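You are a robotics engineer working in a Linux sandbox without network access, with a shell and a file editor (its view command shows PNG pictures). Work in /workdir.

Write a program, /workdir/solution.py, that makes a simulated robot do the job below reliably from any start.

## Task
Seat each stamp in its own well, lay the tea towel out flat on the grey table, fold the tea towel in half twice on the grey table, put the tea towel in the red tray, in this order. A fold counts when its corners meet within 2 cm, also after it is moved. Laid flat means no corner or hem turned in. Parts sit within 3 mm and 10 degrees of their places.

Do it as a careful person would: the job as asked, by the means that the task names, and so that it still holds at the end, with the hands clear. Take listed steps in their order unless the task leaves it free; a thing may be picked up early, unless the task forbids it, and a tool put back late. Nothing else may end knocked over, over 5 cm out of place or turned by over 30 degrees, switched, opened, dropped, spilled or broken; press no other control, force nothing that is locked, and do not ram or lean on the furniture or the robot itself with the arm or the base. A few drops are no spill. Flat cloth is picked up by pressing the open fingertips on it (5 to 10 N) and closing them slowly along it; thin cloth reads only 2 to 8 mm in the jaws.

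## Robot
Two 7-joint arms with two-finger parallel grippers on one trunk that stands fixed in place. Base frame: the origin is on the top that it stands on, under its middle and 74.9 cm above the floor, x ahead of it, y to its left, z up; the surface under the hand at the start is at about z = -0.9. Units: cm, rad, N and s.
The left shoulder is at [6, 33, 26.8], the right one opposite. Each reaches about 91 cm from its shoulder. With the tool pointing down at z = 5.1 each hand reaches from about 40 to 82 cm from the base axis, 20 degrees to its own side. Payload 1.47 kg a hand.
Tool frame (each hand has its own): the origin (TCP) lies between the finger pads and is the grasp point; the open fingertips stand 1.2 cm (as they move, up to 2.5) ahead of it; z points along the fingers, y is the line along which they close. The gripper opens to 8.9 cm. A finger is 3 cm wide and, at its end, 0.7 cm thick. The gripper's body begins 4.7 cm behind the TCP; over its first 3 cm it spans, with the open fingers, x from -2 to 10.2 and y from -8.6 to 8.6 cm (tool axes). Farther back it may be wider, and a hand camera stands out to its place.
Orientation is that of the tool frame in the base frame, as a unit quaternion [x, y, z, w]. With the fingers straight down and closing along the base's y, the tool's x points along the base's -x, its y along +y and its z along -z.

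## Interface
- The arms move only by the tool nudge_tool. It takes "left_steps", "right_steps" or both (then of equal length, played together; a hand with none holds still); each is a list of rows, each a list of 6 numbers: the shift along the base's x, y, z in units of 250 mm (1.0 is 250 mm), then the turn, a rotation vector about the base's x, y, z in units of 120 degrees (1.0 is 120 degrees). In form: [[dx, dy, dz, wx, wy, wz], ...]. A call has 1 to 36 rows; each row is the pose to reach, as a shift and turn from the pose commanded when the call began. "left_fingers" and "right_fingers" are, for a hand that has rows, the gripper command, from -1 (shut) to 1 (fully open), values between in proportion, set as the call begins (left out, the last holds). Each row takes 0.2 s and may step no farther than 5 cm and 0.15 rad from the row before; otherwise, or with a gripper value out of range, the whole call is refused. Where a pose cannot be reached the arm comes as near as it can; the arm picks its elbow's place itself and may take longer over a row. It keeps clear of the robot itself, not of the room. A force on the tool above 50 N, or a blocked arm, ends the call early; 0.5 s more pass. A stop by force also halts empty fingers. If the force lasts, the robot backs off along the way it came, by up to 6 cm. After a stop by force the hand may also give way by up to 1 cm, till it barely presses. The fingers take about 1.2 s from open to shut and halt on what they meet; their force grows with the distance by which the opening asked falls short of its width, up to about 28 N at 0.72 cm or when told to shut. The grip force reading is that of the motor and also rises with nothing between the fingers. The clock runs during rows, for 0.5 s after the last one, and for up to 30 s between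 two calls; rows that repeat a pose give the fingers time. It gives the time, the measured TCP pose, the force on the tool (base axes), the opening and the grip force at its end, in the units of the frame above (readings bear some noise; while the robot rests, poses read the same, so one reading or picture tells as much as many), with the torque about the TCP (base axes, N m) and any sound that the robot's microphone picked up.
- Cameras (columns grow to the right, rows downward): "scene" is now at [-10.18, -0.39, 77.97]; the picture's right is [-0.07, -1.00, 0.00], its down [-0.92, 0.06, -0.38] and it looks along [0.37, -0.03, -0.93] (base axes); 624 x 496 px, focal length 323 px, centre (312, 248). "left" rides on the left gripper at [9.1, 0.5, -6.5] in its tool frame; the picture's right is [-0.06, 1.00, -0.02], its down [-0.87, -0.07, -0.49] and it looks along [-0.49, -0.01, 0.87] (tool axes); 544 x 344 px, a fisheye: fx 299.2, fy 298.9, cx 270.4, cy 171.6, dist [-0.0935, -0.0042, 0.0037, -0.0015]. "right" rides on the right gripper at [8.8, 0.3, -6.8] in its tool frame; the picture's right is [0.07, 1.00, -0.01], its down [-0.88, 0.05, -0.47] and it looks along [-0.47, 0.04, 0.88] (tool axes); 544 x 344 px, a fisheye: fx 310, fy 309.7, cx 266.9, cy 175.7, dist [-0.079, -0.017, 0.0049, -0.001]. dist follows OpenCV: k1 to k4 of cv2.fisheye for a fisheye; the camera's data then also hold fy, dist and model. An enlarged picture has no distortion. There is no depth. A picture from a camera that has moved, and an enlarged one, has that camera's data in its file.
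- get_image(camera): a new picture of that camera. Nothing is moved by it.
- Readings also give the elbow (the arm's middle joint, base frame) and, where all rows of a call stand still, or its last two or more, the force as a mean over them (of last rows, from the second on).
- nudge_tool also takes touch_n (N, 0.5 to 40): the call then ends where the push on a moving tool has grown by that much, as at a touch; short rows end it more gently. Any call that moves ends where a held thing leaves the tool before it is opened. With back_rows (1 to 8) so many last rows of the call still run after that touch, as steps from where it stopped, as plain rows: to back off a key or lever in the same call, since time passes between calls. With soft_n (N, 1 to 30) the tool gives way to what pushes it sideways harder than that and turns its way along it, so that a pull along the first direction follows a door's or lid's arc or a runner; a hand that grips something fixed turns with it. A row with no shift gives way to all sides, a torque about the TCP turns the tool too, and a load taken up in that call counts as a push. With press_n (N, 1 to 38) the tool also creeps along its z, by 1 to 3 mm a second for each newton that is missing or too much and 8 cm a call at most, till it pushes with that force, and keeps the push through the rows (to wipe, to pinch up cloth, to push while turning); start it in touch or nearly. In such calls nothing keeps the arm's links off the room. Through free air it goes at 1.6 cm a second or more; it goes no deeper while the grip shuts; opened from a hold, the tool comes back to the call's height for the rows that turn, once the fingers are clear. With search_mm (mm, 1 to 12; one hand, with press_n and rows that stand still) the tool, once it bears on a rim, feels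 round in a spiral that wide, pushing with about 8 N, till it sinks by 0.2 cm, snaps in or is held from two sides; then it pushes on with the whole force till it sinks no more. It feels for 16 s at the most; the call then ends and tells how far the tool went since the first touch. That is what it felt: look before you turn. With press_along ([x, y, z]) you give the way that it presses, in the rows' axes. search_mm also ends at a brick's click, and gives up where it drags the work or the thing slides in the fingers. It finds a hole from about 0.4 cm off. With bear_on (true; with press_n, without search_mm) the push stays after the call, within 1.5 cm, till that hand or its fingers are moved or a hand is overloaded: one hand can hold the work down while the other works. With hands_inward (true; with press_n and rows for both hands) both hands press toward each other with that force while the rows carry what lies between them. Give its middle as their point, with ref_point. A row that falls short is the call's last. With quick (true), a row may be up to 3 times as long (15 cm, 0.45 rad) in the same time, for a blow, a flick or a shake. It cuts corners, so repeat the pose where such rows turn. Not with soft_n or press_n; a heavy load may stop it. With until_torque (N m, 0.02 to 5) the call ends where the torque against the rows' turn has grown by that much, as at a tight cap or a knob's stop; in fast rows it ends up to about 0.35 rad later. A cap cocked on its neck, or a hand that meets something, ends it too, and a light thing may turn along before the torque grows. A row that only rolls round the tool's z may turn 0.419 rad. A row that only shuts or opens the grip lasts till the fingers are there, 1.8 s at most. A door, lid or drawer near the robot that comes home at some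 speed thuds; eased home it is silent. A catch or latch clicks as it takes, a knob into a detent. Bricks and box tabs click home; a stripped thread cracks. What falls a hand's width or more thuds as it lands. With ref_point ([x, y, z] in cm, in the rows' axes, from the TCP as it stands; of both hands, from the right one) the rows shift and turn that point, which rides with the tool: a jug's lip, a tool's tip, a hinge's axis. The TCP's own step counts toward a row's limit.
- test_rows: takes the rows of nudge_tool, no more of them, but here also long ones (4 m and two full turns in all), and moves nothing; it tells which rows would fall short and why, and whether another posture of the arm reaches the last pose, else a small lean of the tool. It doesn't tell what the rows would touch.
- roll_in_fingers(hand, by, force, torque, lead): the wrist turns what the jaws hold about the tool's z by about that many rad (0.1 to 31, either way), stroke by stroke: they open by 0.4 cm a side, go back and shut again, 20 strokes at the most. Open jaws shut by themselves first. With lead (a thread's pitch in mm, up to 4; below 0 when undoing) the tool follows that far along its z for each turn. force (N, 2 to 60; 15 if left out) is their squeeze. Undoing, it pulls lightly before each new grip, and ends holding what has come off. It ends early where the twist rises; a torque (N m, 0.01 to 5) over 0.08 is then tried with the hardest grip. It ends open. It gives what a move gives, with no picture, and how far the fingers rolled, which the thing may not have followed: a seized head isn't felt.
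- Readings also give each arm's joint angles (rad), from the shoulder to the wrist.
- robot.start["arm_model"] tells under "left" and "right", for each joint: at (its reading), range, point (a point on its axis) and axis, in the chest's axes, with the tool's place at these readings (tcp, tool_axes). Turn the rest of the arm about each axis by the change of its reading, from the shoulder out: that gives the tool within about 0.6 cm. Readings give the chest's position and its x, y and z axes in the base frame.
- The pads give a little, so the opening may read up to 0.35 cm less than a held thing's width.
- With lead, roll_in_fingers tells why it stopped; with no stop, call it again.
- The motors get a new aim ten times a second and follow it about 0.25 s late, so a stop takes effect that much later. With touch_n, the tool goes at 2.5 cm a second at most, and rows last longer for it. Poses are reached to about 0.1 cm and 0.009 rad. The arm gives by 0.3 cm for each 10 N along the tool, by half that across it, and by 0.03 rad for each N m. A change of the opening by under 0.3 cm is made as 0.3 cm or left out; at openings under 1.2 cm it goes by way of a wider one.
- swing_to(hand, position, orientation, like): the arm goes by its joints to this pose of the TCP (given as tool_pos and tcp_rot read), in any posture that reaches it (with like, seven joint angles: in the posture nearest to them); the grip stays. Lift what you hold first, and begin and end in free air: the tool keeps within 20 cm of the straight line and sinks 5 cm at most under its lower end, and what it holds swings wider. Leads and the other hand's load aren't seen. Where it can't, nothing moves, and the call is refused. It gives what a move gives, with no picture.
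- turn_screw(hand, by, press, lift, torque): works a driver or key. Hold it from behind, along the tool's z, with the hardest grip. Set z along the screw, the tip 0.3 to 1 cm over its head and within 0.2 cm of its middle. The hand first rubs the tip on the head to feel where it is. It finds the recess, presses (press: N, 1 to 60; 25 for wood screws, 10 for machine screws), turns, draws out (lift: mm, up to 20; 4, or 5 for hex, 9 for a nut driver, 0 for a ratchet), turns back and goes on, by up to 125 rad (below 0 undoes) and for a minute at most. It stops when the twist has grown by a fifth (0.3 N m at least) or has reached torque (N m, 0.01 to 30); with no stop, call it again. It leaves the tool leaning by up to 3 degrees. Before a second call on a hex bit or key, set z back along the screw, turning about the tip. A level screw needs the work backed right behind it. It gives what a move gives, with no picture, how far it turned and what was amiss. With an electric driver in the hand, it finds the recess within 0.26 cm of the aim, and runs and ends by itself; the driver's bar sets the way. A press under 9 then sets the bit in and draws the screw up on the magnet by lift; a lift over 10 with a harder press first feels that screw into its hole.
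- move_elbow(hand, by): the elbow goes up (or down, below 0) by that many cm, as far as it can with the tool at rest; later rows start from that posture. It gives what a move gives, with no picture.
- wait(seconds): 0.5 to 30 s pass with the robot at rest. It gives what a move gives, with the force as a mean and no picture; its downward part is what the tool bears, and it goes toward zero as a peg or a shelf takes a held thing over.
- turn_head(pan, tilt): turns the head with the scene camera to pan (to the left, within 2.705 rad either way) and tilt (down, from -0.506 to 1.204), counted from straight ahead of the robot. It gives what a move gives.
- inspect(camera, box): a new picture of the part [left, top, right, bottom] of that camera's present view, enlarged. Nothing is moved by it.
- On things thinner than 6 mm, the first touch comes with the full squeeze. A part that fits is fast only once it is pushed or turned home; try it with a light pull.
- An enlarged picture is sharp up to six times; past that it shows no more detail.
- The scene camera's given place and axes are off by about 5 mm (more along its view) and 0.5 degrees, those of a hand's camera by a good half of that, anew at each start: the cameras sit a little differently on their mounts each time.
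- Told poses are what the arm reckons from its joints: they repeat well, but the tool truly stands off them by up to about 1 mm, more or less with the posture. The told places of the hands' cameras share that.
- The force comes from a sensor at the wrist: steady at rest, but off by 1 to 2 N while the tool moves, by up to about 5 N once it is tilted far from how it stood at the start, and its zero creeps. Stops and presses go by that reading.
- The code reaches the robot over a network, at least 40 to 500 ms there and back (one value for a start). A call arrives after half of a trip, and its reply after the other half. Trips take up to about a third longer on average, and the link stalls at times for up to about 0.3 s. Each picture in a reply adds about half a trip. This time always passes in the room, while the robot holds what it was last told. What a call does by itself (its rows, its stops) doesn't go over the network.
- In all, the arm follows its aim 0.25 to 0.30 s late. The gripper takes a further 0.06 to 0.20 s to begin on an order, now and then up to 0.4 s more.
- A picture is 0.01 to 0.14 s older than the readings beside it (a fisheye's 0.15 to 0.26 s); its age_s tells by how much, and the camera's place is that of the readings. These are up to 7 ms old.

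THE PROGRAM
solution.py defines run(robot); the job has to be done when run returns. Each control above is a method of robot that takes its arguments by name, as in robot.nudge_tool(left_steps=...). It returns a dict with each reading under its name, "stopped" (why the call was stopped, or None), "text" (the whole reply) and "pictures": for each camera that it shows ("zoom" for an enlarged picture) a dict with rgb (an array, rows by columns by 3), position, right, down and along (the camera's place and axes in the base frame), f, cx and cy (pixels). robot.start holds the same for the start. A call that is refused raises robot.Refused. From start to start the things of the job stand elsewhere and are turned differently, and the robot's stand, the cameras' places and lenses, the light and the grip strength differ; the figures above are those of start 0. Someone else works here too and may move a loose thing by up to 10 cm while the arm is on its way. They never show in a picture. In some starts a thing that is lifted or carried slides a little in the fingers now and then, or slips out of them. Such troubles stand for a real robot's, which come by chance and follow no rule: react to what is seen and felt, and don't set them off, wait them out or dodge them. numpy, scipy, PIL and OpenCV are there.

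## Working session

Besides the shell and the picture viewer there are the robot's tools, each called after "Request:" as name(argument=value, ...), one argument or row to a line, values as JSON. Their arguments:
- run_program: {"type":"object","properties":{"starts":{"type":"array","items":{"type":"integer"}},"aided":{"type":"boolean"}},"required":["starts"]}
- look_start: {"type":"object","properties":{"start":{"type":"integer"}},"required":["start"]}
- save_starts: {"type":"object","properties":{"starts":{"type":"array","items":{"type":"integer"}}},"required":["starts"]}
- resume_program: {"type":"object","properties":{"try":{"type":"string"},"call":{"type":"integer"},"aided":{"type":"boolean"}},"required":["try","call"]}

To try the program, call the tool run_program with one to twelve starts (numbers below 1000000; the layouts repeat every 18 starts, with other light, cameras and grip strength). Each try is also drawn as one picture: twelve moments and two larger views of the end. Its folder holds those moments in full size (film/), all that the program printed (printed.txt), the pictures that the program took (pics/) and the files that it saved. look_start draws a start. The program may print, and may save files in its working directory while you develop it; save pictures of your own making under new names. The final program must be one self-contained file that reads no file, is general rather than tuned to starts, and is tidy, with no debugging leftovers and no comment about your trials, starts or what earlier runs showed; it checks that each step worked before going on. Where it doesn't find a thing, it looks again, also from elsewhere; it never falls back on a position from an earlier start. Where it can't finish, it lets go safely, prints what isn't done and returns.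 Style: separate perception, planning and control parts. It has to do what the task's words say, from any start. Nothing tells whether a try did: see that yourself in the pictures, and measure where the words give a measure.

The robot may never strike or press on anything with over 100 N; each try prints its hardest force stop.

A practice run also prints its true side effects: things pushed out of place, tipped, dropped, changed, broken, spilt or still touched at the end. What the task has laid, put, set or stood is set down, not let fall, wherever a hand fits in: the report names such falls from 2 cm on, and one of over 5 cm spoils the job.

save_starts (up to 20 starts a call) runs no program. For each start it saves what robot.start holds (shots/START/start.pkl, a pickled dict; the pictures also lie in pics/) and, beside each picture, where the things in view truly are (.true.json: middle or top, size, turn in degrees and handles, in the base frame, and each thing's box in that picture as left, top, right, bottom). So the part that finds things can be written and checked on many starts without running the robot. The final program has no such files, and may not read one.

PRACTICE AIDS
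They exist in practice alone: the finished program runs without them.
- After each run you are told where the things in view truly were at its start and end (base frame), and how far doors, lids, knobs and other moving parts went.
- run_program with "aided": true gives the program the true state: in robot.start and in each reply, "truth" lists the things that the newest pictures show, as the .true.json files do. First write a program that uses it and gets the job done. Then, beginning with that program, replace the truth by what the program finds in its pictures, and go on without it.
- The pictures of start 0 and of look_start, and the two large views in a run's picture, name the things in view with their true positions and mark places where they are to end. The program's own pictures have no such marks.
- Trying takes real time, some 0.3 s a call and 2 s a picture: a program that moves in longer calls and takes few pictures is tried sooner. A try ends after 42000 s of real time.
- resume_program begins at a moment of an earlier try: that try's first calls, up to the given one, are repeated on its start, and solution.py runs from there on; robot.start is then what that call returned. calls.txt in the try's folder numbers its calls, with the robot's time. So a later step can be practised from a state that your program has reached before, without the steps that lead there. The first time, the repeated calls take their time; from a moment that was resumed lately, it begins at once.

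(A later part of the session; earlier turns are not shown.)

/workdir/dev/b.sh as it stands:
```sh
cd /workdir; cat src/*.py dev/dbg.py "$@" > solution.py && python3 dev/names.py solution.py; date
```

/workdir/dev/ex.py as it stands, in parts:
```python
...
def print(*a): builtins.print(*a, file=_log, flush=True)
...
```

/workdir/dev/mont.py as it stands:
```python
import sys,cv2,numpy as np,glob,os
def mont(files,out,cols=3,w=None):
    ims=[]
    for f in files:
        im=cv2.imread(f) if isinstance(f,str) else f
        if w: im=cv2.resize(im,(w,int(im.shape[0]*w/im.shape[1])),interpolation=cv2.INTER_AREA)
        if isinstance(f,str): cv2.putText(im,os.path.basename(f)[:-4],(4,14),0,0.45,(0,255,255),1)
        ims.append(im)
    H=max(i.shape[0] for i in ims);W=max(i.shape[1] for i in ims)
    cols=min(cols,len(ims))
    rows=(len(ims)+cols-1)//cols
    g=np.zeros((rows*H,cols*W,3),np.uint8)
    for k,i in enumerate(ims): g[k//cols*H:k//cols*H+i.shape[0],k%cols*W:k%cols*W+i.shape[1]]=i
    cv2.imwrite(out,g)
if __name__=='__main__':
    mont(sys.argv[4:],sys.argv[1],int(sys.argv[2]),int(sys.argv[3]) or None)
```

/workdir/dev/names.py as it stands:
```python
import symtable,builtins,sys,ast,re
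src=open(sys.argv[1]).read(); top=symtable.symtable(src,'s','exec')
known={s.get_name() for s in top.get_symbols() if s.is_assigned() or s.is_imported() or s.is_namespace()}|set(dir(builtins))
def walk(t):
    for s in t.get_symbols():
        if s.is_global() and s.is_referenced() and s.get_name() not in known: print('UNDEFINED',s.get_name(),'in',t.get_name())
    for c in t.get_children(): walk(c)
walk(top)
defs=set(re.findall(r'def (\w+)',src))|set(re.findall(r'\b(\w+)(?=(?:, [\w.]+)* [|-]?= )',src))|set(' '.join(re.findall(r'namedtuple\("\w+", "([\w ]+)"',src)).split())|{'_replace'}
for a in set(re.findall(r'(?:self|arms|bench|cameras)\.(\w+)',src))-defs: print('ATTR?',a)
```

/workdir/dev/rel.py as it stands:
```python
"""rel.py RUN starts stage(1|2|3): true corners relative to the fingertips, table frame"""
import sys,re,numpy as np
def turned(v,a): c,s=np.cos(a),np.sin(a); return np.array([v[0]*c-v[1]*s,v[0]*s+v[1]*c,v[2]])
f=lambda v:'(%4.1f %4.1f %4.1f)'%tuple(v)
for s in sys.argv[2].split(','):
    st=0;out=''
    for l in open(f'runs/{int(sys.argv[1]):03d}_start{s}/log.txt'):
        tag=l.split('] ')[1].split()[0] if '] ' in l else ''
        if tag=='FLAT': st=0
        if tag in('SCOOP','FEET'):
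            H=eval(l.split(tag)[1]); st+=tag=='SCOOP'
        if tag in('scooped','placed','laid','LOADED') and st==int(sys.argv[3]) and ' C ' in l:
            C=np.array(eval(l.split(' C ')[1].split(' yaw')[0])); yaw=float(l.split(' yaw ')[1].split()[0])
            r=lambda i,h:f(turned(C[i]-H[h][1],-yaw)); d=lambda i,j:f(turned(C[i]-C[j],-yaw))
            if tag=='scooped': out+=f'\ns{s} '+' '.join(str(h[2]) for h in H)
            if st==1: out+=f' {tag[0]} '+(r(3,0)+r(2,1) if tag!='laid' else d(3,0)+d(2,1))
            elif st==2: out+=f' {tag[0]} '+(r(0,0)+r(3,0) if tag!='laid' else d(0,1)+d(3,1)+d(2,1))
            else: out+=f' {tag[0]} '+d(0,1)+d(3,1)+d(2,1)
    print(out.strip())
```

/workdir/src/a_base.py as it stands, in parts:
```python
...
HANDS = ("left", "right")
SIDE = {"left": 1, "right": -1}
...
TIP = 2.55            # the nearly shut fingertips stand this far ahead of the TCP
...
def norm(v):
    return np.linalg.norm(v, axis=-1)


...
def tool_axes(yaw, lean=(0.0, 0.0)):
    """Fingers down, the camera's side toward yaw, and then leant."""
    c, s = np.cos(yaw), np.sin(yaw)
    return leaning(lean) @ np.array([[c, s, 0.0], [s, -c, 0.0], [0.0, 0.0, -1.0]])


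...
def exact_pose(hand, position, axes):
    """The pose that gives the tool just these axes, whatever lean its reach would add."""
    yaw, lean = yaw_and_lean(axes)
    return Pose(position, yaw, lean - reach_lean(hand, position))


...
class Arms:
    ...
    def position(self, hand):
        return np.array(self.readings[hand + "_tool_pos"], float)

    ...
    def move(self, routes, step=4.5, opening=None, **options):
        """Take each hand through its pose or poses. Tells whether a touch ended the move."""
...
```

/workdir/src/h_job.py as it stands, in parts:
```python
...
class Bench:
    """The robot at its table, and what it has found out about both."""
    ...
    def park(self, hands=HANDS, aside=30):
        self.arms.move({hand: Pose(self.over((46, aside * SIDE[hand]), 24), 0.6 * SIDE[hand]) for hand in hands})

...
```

```bash
cd /workdir
cp -r src src_031
cat > dev/e20.py <<'E'
def run(robot):
    b = Bench(robot); b.park(); a = b.arms
    def pose(hand, x, z, half, splay, lean):
        axes = Rotation.from_rotvec([0, lean, 0]).as_matrix() @ tool_axes(SIDE[hand] * np.pi / 2, (0, -SIDE[hand] * splay))
        return exact_pose(hand, np.array([x, SIDE[hand] * half, z]) - TIP * axes[:, 2], axes)
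    for x, z, lean in ((60, 5, 0.35), (40, 15, 0), (17, 6, 0)):
        for splay in (0.3, 0.22, 0.16, 0.11, 0.06):
            P = {h: pose(h, x, z, 6.3, splay, lean) for h in HANDS}
            try: a.move(P, opening=5.0)
            except Setback as e: pass
            print(x, splay, [(norm(a.position(h) - P[h].position).round(2), a.axes(h)[:, 2].round(2).tolist()) for h in HANDS])
        a.move({h: pose(h, x, z, 6.3, 0.3, lean) for h in HANDS})
E
sh dev/b.sh dev/e20.py; python3 dev/rel.py 31 0,1,4,7,11,13 3; python3 dev/rel.py 31 0,1,4,5,6,7,11,13 2
```

```text
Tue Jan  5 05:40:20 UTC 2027
s0 0.29 s (-1.9 -0.1 -0.5)(-1.6  0.0 -0.3)(-2.0 -0.6  0.0) L (-3.3 -0.3 -0.4)(-3.4 -1.0 -0.1)(-3.8 -1.7  0.3) L (-3.4 -0.3 -0.4)(-3.5 -1.0 -0.1)(-3.9 -1.7  0.2)
s1 0.29 s ( 0.1 -0.0 -0.2)( 0.7  0.1 -0.4)( 2.9  1.5 -0.1) L (-0.1 -1.7  0.1)( 0.9 -1.1  0.0)( 5.2  2.9  1.7)
s1 0.32 s (-0.2  0.5 -0.8)(-1.5 -1.3 -0.6)(-0.8 -0.6  0.4) L (-1.2  0.9 -0.5)(-2.6 -1.3  0.0)(-1.8 -1.3  1.0) L (-1.2  1.0 -0.4)(-2.6 -1.4  0.1)(-2.1 -1.3  0.8)
s4 0.52 s (-0.9  0.2  0.5)(-1.2 -0.1  0.2)(-0.1  0.1  0.2) L ( 0.3  1.6  0.4)(-0.2  0.8  0.2)( 0.2  0.7  0.1) L ( 0.4  1.5  0.5)(-0.2  0.8  0.3)( 0.1  0.7  0.1)
s7 0.41 s ( 1.8  0.8  0.6)( 0.4  0.1  0.1)( 0.7  0.4  0.1) L ( 1.2  3.3  0.6)( 0.1  2.6  0.2)( 0.1  2.9  0.0) L ( 1.2  3.2  0.5)( 0.1  2.6  0.2)( 0.1  2.8  0.0)
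s11 0.49 s ( 0.5  1.4  1.0)( 0.6  0.7  0.8)( 0.5 -0.2  0.2) L ( 0.2  1.2  1.1)( 0.2 -0.1  1.0)( 0.2 -0.3  0.2) L ( 0.2  1.3  1.0)( 0.1 -0.1  1.0)( 0.2 -0.2  0.2)
s13 0.4 s ( 1.5 -0.2  0.3)( 0.9 -3.6  0.3)( 0.0 -0.3  0.2) L ( 2.3  1.6  0.5)( 0.0 -0.3  0.4)(-0.2  0.1  0.2) L ( 2.2  1.6  0.4)( 0.0 -0.3  0.4)(-0.3  0.1  0.2)
s0 0.29 s (-41.6  7.9 -1.1)(-41.4  8.0 -0.8) p (-2.8  7.2 -1.1)(-2.6  7.4 -1.0) l (-1.0  0.0 -0.6)(-0.8  0.2 -0.3)(-1.3 -0.5  0.1)
s1 0.29 s (-41.5  6.8 -0.7)(-41.0  7.0 -1.0) p (-2.8  7.3 -0.9)(-2.3  7.4 -1.3) l ( 0.2 -0.0 -0.1)( 0.7  0.2 -0.3)( 0.7 -0.0  0.2)
s1 0.29 s (-40.2  9.2 -1.0)(-41.6  7.4 -0.4) p (-1.7  8.3 -1.4)(-3.0  6.5 -1.0) l ( 0.6  0.9 -1.4)(-0.8 -0.9 -1.2)(-0.1 -0.2 -0.3)
s4 0.29 s ( 2.2  7.6  0.5)( 1.8  7.3  1.2) p (-1.2  7.6  2.0)(-1.9  7.2  1.3) l (-1.0  0.2  0.5)(-1.2 -0.1  0.2)(-0.1  0.1  0.2)
s5 0.29 s ( 2.0  7.0  1.2)( 1.7  7.6  1.3) p ( 2.2  5.9  2.7)( 0.0  2.2 -1.2) l (-0.7 -0.5  1.5)( 2.2 -5.1  0.3)( 0.6  0.8  0.0)
s6 0.28 s ( 1.9  8.1  0.2)( 1.4  7.5  0.9) p (-1.8  7.5  1.8)(-2.1  4.6 -1.0) l ( 0.7 -0.2  2.0)( 0.8 -3.3  0.4)( 0.3 -0.1  0.2)
s7 0.27 s ( 2.0  7.9 -1.1)( 2.1  7.7  0.3) p (-1.2  7.9 -0.2)(-2.7  7.2 -0.1) l ( 1.4  0.6  0.7)(-0.1  0.1  0.2)( 0.7  0.3  0.2)
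s11 0.29 s ( 1.8  8.1  0.8)( 1.1  7.4  1.0) p (-1.4  8.1  2.0)(-1.3  7.3  1.5) l ( 0.2  1.5  1.2)( 0.4  0.6  0.9)( 0.4 -0.3  0.2)
s13 0.26 s ( 2.9  7.2 -0.9)( 1.9  8.0  0.5) p (-1.8  7.2  1.1)(-1.5  4.0 -1.1) l ( 0.4 -0.5  0.4)( 0.8 -4.1  0.3)(-0.1 -0.3  0.2)
```

Request:
run_program(
  starts=[0],
  aided=true,
)

```text
start 0: the program ran to its end; ended at 35 s after 23 calls; force stops 0; side effects: none; picture: runs/032_start0/film.png
truly, at the start (base frame, cm): yellow star stamp middle [43.3, -37.0, 1.5], turned -107.0 degrees; green triangle stamp middle [55.4, -27.8, 0.9], turned 21.0 degrees; red round stamp middle [46.7, -48.6, 1.5], turned -44.0 degrees; blue square stamp middle [51.2, -38.5, 1.5], turned 173.0 degrees; teal hexagon stamp middle [43.4, -27.2, 1.2], turned -131.0 degrees; pink heart stamp middle [43.1, -43.0, 1.5], turned -142.0 degrees; tea towel middle [33.8, -5.0, 1.4], its own corners [[20.1, -6.8, -0.8], [34.8, -9.8, -0.8], [43.3, 0.2, -0.8], [29.3, -6.7, 5.5]], 21% lying open; grey table top [21.6, -2.6, -0.9], turned -93.0 degrees; red tray top [43.3, 22.5, -0.5], turned -76.0 degrees; grey project board middle [39.6, -37.8, -0.4], turned 75.0 degrees; wooden stamp holder middle [33.4, -36.2, 0.4], turned 75.0 degrees; red tray middle [43.3, 22.5, 0.6], turned 104.0 degrees
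truly, at the end (base frame, cm): yellow star stamp middle [43.3, -37.0, 1.5], turned -107.0 degrees; green triangle stamp middle [55.4, -27.8, 0.9], turned 21.0 degrees; red round stamp middle [46.7, -48.6, 1.5], turned -44.0 degrees; blue square stamp middle [51.2, -38.5, 1.5], turned 173.0 degrees; teal hexagon stamp middle [43.4, -27.2, 1.2], turned -131.0 degrees; pink heart stamp middle [43.1, -43.0, 1.5], turned -142.0 degrees; tea towel middle [33.8, -5.0, 1.4], its own corners [[20.1, -6.8, -0.8], [34.8, -9.8, -0.8], [43.3, 0.2, -0.8], [29.3, -6.7, 5.5]], 21% lying open; grey table top [21.6, -2.6, -0.9], turned -93.0 degrees; red tray top [43.3, 22.5, -0.5], turned -76.0 degrees; red tray middle [43.3, 22.5, 0.6], turned 104.0 degrees; wooden stamp holder middle [33.4, -36.2, 0.4], turned 75.0 degrees; grey project board middle [39.6, -37.8, -0.4], turned 75.0 degrees
60 0.3 [(np.float64(0.17), [-0.33, -0.3, -0.9]), (np.float64(0.17), [-0.33, 0.29, -0.9])]
60 0.22 [(np.float64(0.1), [-0.34, -0.22, -0.91]), (np.float64(0.08), [-0.33, 0.22, -0.92])]
60 0.16 [(np.float64(0.07), [-0.34, -0.16, -0.93]), (np.float64(0.17), [-0.34, 0.16, -0.93])]
60 0.11 [(np.float64(0.08), [-0.33, -0.11, -0.94]), (np.float64(0.11), [-0.34, 0.11, -0.93])]
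60 0.06 [(np.float64(0.1), [-0.35, -0.06, -0.94]), (np.float64(0.08), [-0.34, 0.06, -0.94])]
40 0.3 [(np.float64(0.06), [-0.0, -0.29, -0.96]), (np.float64(0.1), [0.0, 0.29, -0.96])]
40 0.22 [(np.float64(0.03), [0.0, -0.22, -0.98]), (np.float64(0.06), [-0.0, 0.23, -0.97])]
40 0.16 [(np.float64(0.05), [0.0, -0.16, -0.99]), (np.float64(0.08), [0.0, 0.15, -0.99])]
40 0.11 [(np.float64(0.12), [-0.01, -0.11, -0.99]), (np.float64(0.05), [-0.01, 0.11, -0.99])]
40 0.06 [(np.float64(0.11), [0.01, -0.06, -1.0]), (np.float64(0.07), [0.0, 0.06, -1.0])]
17 0.3 [(np.float64(0.09), [-0.0, -0.3, -0.95]), (np.float64(0.17), [0.0, 0.29, -0.96])]
17 0.22 [(np.float64(0.03), [0.0, -0.22, -0.98]), (np.float64(0.12), [-0.01, 0.22, -0.97])]
17 0.16 [(np.float64(0.13), [0.0, -0.16, -0.99]), (np.float64(0.1), [0.0, 0.16, -0.99])]
17 0.11 [(np.float64(0.1), [0.0, -0.11, -0.99]), (np.float64(0.06), [0.01, 0.11, -0.99])]
17 0.06 [(np.float64(0.08), [-0.01, -0.06, -1.0]), (np.float64(0.05), [-0.0, 0.06, -1.0])]
```

```bash
cd /workdir && ls src src_031; grep -h "hands would meet" -B2 runs/031_start{1,8,3}/log.txt | cut -c1-260 | head -20; cat dev/vw.py | head -40; cat dev/e13.py | grep -n "start_no" -A6 | head -20
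```

```text
src:
a_base.py
b_see.py
c_stamps.py
d_towel.py
f_plan.py
g_plan.py
h_job.py
i_towel.py
z_run.py

src_031:
a_base.py
b_see.py
c_stamps.py
d_towel.py
f_plan.py
g_plan.py
h_job.py
i_towel.py
z_run.py
[264 t=412] SPAN 34.9
[275 t=434] SHEET [[45.5, 24.2], [23.6, 20.2], [22.6, -20.7], [55.9, -17.4]] sides [22.24 40.96 33.52 42.89] skew 0.78 gaps [1.39 0.01 1.23 1.76] dent 0.74
[282 t=446] SETBACK the hands would meet ['_pull', '_move', 'move', '_mind_hands']
--
[642 t=1066] SPAN 33.4
[653 t=1088] SHEET [[55.2, 19.4], [21.7, 19.8], [26.7, -20.4], [48.6, -24.2]] sides [33.47 40.47 22.19 44.08] skew -2.68 gaps [1.37 1.92 0.71 1.12] dent 1.06
[660 t=1099] SETBACK the hands would meet ['_pull', '_move', 'move', '_mind_hands']
--
[292 t=452] SPAN 33.4
[303 t=475] SHEET [[52.3, 20.2], [25.3, 21.1], [24.3, -21.1], [55.9, -20.6]] sides [27.02 42.26 31.65 40.91] skew -1.8 gaps [1.57 1.67 1.74 0.19] dent 1.22
[310 t=490] SETBACK the hands would meet ['_pull', '_move', 'move', '_mind_hands']
--
[555 t=906] PINCH True [('l', [22.03, 5.72, 1.39], 0.44, 24.6)]
[561 t=922] LOOK 119 [([60.8, 1.8], 0.59, 'l')]
[561 t=922] SETBACK the hands would meet ['_take', '_move', 'move', '_mind_hands']
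"""vw.py RUN starts(comma|all) regex(on 'n cam tag stack') cols width [pick e.g. -1 or 0:3]"""
import sys,glob,re,pickle,cv2,numpy as np
sys.path.insert(0,'dev')
from mont import mont
def load(d):
    out=[]
    try:
        with open(d+'/views.pkl','rb') as f:
            while True:
                try: out.append(pickle.load(f))
                except EOFError: break
    except FileNotFoundError: pass
    return out
def dec(p):
    p=dict(p);p['rgb']=cv2.imdecode(p['rgb'],1);return p
def dirs(run,starts='all'):
    ds=sorted(glob.glob(f'runs/{int(run):03d}_*'),key=lambda d:int(re.findall(r'start(\d+)',d)[0]))
    return ds if starts=='all' else [d for s in starts.split(',') for d in ds if re.findall(r'start(\d+)',d)[0]==s]
def key(p): return f"{p['n']} {p['cam']} {p['tag']} {' '.join(p['stack'])}"
if __name__=='__main__':
    ims=[]
    for d in dirs(sys.argv[1],sys.argv[2]):
        V=[p for p in load(d) if re.search(sys.argv[3],key(p))]
        if len(sys.argv)>6:
            s=sys.argv[6]; V=V[slice(*[int(x) if x else None for x in s.split(':')])] if ':' in s else V[int(s):][:1]
        for p in V:
            im=dec(p)['rgb'][...,::-1];w=int(sys.argv[5]);im=cv2.resize(im,(w,im.shape[0]*w//im.shape[1]),interpolation=cv2.INTER_AREA)
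            cv2.putText(im,f"s{d.split('start')[1]} {p['n']} {p['cam'][0]} {p['tag']}",(3,12),0,0.42,(255,0,255),1);ims.append(im)
    print(len(ims));mont(ims,'out/m.png',int(sys.argv[4]))
20:def start_no(robot): return min(_STARTS.items(), key=lambda kv: norm(np.array(kv[0]) - robot.start["left_tool_pos"]))[1]
21-def TC(b):
22-    b.arms.call("get_image", camera="scene"); return np.array(thing("tea towel")["own_corners"])
```

```bash
cd /workdir && sed -n 1,135p src/b_see.py
```

```text
# ======================================================================================
# Perception: cameras
# ======================================================================================

class View:
    """A picture with its camera, a pinhole or a fisheye."""

    def __init__(self, picture):
        self.rgb = np.asarray(picture["rgb"])
        self.position = np.array(picture["position"], float)
        self.axes = np.array([picture["right"], picture["down"], picture["along"]], float)
        self.focal = np.array([picture["f"], picture.get("fy", picture["f"])], float)
        self.centre = np.array([picture["cx"], picture["cy"]], float)
        self.dist = picture["dist"] if picture.get("model") == "fisheye" else None

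    def corrected(self, error):
        """The same picture from a camera shifted and turned by error, in its own axes."""
        view = copy(self)
        view.position = self.position + error[:3] @ self.axes
        view.axes = Rotation.from_rotvec(error[3:]).as_matrix() @ self.axes
        return view

    def project(self, points):
        q = (np.asarray(points, float) - self.position) @ self.axes.T
        if self.dist is None:
            return q[..., :2] / np.maximum(q[..., 2:], 1e-3) * self.focal + self.centre
        angle = np.arctan2(norm(q[..., :2]), q[..., 2])
        bent = angle * (1 + sum(k * np.minimum(angle, 1.2) ** (2 * i + 2) for i, k in enumerate(self.dist)))
        return unit(q[..., :2]) * bent[..., None] * self.focal + self.centre

    def shows(self, points, margin=2):
        pixels = self.project(points)
        return ((pixels > margin) & (pixels < np.array(self.rgb.shape[1::-1]) - 1 - margin)).all(-1)

    def slide(self, points, z):
        """Where the lines of sight through the points meet the height z."""
        sight = np.asarray(points, float) - self.position
        return self.position + sight * (z - self.position[2]) / sight[..., 2:]


class Cameras:
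    """Takes enlarged pictures of places given in the base frame."""

    def __init__(self, arms):
        self.arms = arms
        self.whole = {}
        self.errors = {}      # how each camera is off on its mount, once that is measured
        self.greys = {}       # the table's colour as each camera sees it
        for name in ("scene",) + HANDS:
            view = self.whole[name] = View(arms.call("get_image", camera=name)["pictures"][name])
            if name in HANDS:
                view.position = (view.position - arms.position(name)) @ arms.axes(name)
                view.axes = view.axes @ arms.axes(name)

    def look(self, name, centre, reach):
        """A picture of all within reach (one figure, or one each for x and y) of centre."""
        self.arms.call("wait", seconds=0.5)       # pictures lag, so the arm must have settled
        points = centre + at(direction(np.linspace(0, 2 * np.pi, 17)) * reach, 0.0)
        if name in HANDS:
            points = (points - self.arms.position(name)) @ self.arms.axes(name)
        whole = self.whole[name]
        pixels, size = whole.project(points), np.array(whole.rgb.shape[1::-1])
        low = np.clip(pixels.min(0), 0, size - 40)
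        high = np.clip(pixels.max(0), low + 40, size)
        box = [int(v) for v in (*low, *high)]
        view = View(self.arms.call("inspect", camera=name, box=box)["pictures"]["zoom"])
        return view.corrected(self.errors.get(name, np.zeros(6)))

    def plan(self, name, centre, reach, cell):
        """The same as a plan. Wide views renew the table's colour, close ones rely on it."""
        plan = Plan(self.look(name, centre, reach), centre, reach, cell, self.greys.get(name), cell > 0.06)
        self.greys.setdefault(name, plan.grey)
        return plan


class Plan:
    """A picture laid onto a level plane: rows run along x, columns along y.

    yellow and red are colour ratios counted from the table's grey, so that shade and the
    camera's cast drop out.
    """

    def __init__(self, view, centre, reach, cell, grey=None, renew=True):
        self.view, self.cell, self.z = view, cell, centre[2]
        self.low, high = centre[:2] - reach, centre[:2] + reach
        ticks = [np.arange(self.low[i], high[i], cell) for i in (0, 1)]
        self.xy = np.stack(np.meshgrid(*ticks, indexing="ij"), -1)
        points = at(self.xy, self.z)
        pixels = view.project(points).astype(np.float32)
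        smooth = cv2.GaussianBlur(view.rgb.astype(np.float32), (0, 0), 0.6)
        self.rgb = cv2.remap(smooth, pixels[..., 0], pixels[..., 1], cv2.INTER_LINEAR)
        self.light = self.rgb.max(-1)
        self.shown = view.shows(points)
        self.seen = self.shown & (self.light > 45)
        yellow, red = chroma(self.rgb)
        self.grey = self._commonest_grey(yellow, red, grey) if renew or grey is None else grey
        self.yellow, self.red = yellow - self.grey[0], red - self.grey[1]

    def _commonest_grey(self, yellow, red, expected):
        pale = self.seen & (np.abs(yellow) < 0.4) & (np.abs(red) < 0.25) & (self.light < 250)
        if expected is not None:
            pale &= np.abs(yellow - expected[0]) < 0.022
        if pale.sum() < 200:
            return expected or (0.0, 0.0)
        counts, edges = np.histogram(yellow[pale], 160, (-0.4, 0.4))
        peak = edges[ndi.gaussian_filter1d(counts.astype(float), 1).argmax()] + 0.0025
        near = pale & (np.abs(yellow - peak) < 0.015)
        return np.median(yellow[near]), np.median(red[near])

    def sample(self, image, points):
        index = (np.asarray(points)[..., :2] - self.low) / self.cell
        values = ndi.map_coordinates(image.astype(np.float32), index.reshape(-1, 2).T, order=1)
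        return values.reshape(index.shape[:-1])

    def grown(self, mask, by):
        """The mask widened by that many cm, or narrowed if below 0."""
        if by < 0:
            return ~self.grown(~mask, -by)
        away = cv2.distanceTransform((~mask).astype(np.uint8), cv2.DIST_L2, 5)
        return away <= max(1.0, by / self.cell)

    def opened(self, mask, by):
        return self.grown(self.grown(mask, -by), by)

    def closed(self, mask, by):
        return self.grown(self.grown(mask, by), -by)

    def area(self, mask):
        return mask.sum() * self.cell ** 2

    def outline(self, mask, spacing=0.1):
        """The anticlockwise outline of the mask's largest part."""
        contours = cv2.findContours(mask.astype(np.uint8), cv2.RETR_EXTERNAL, cv2.CHAIN_APPROX_NONE)[0]
        line = max(contours, key=cv2.contourArea)[:, 0, ::-1] * self.cell + self.low
        line = ndi.gaussian_filter1d(line, 1.0, axis=0, mode="wrap")
```

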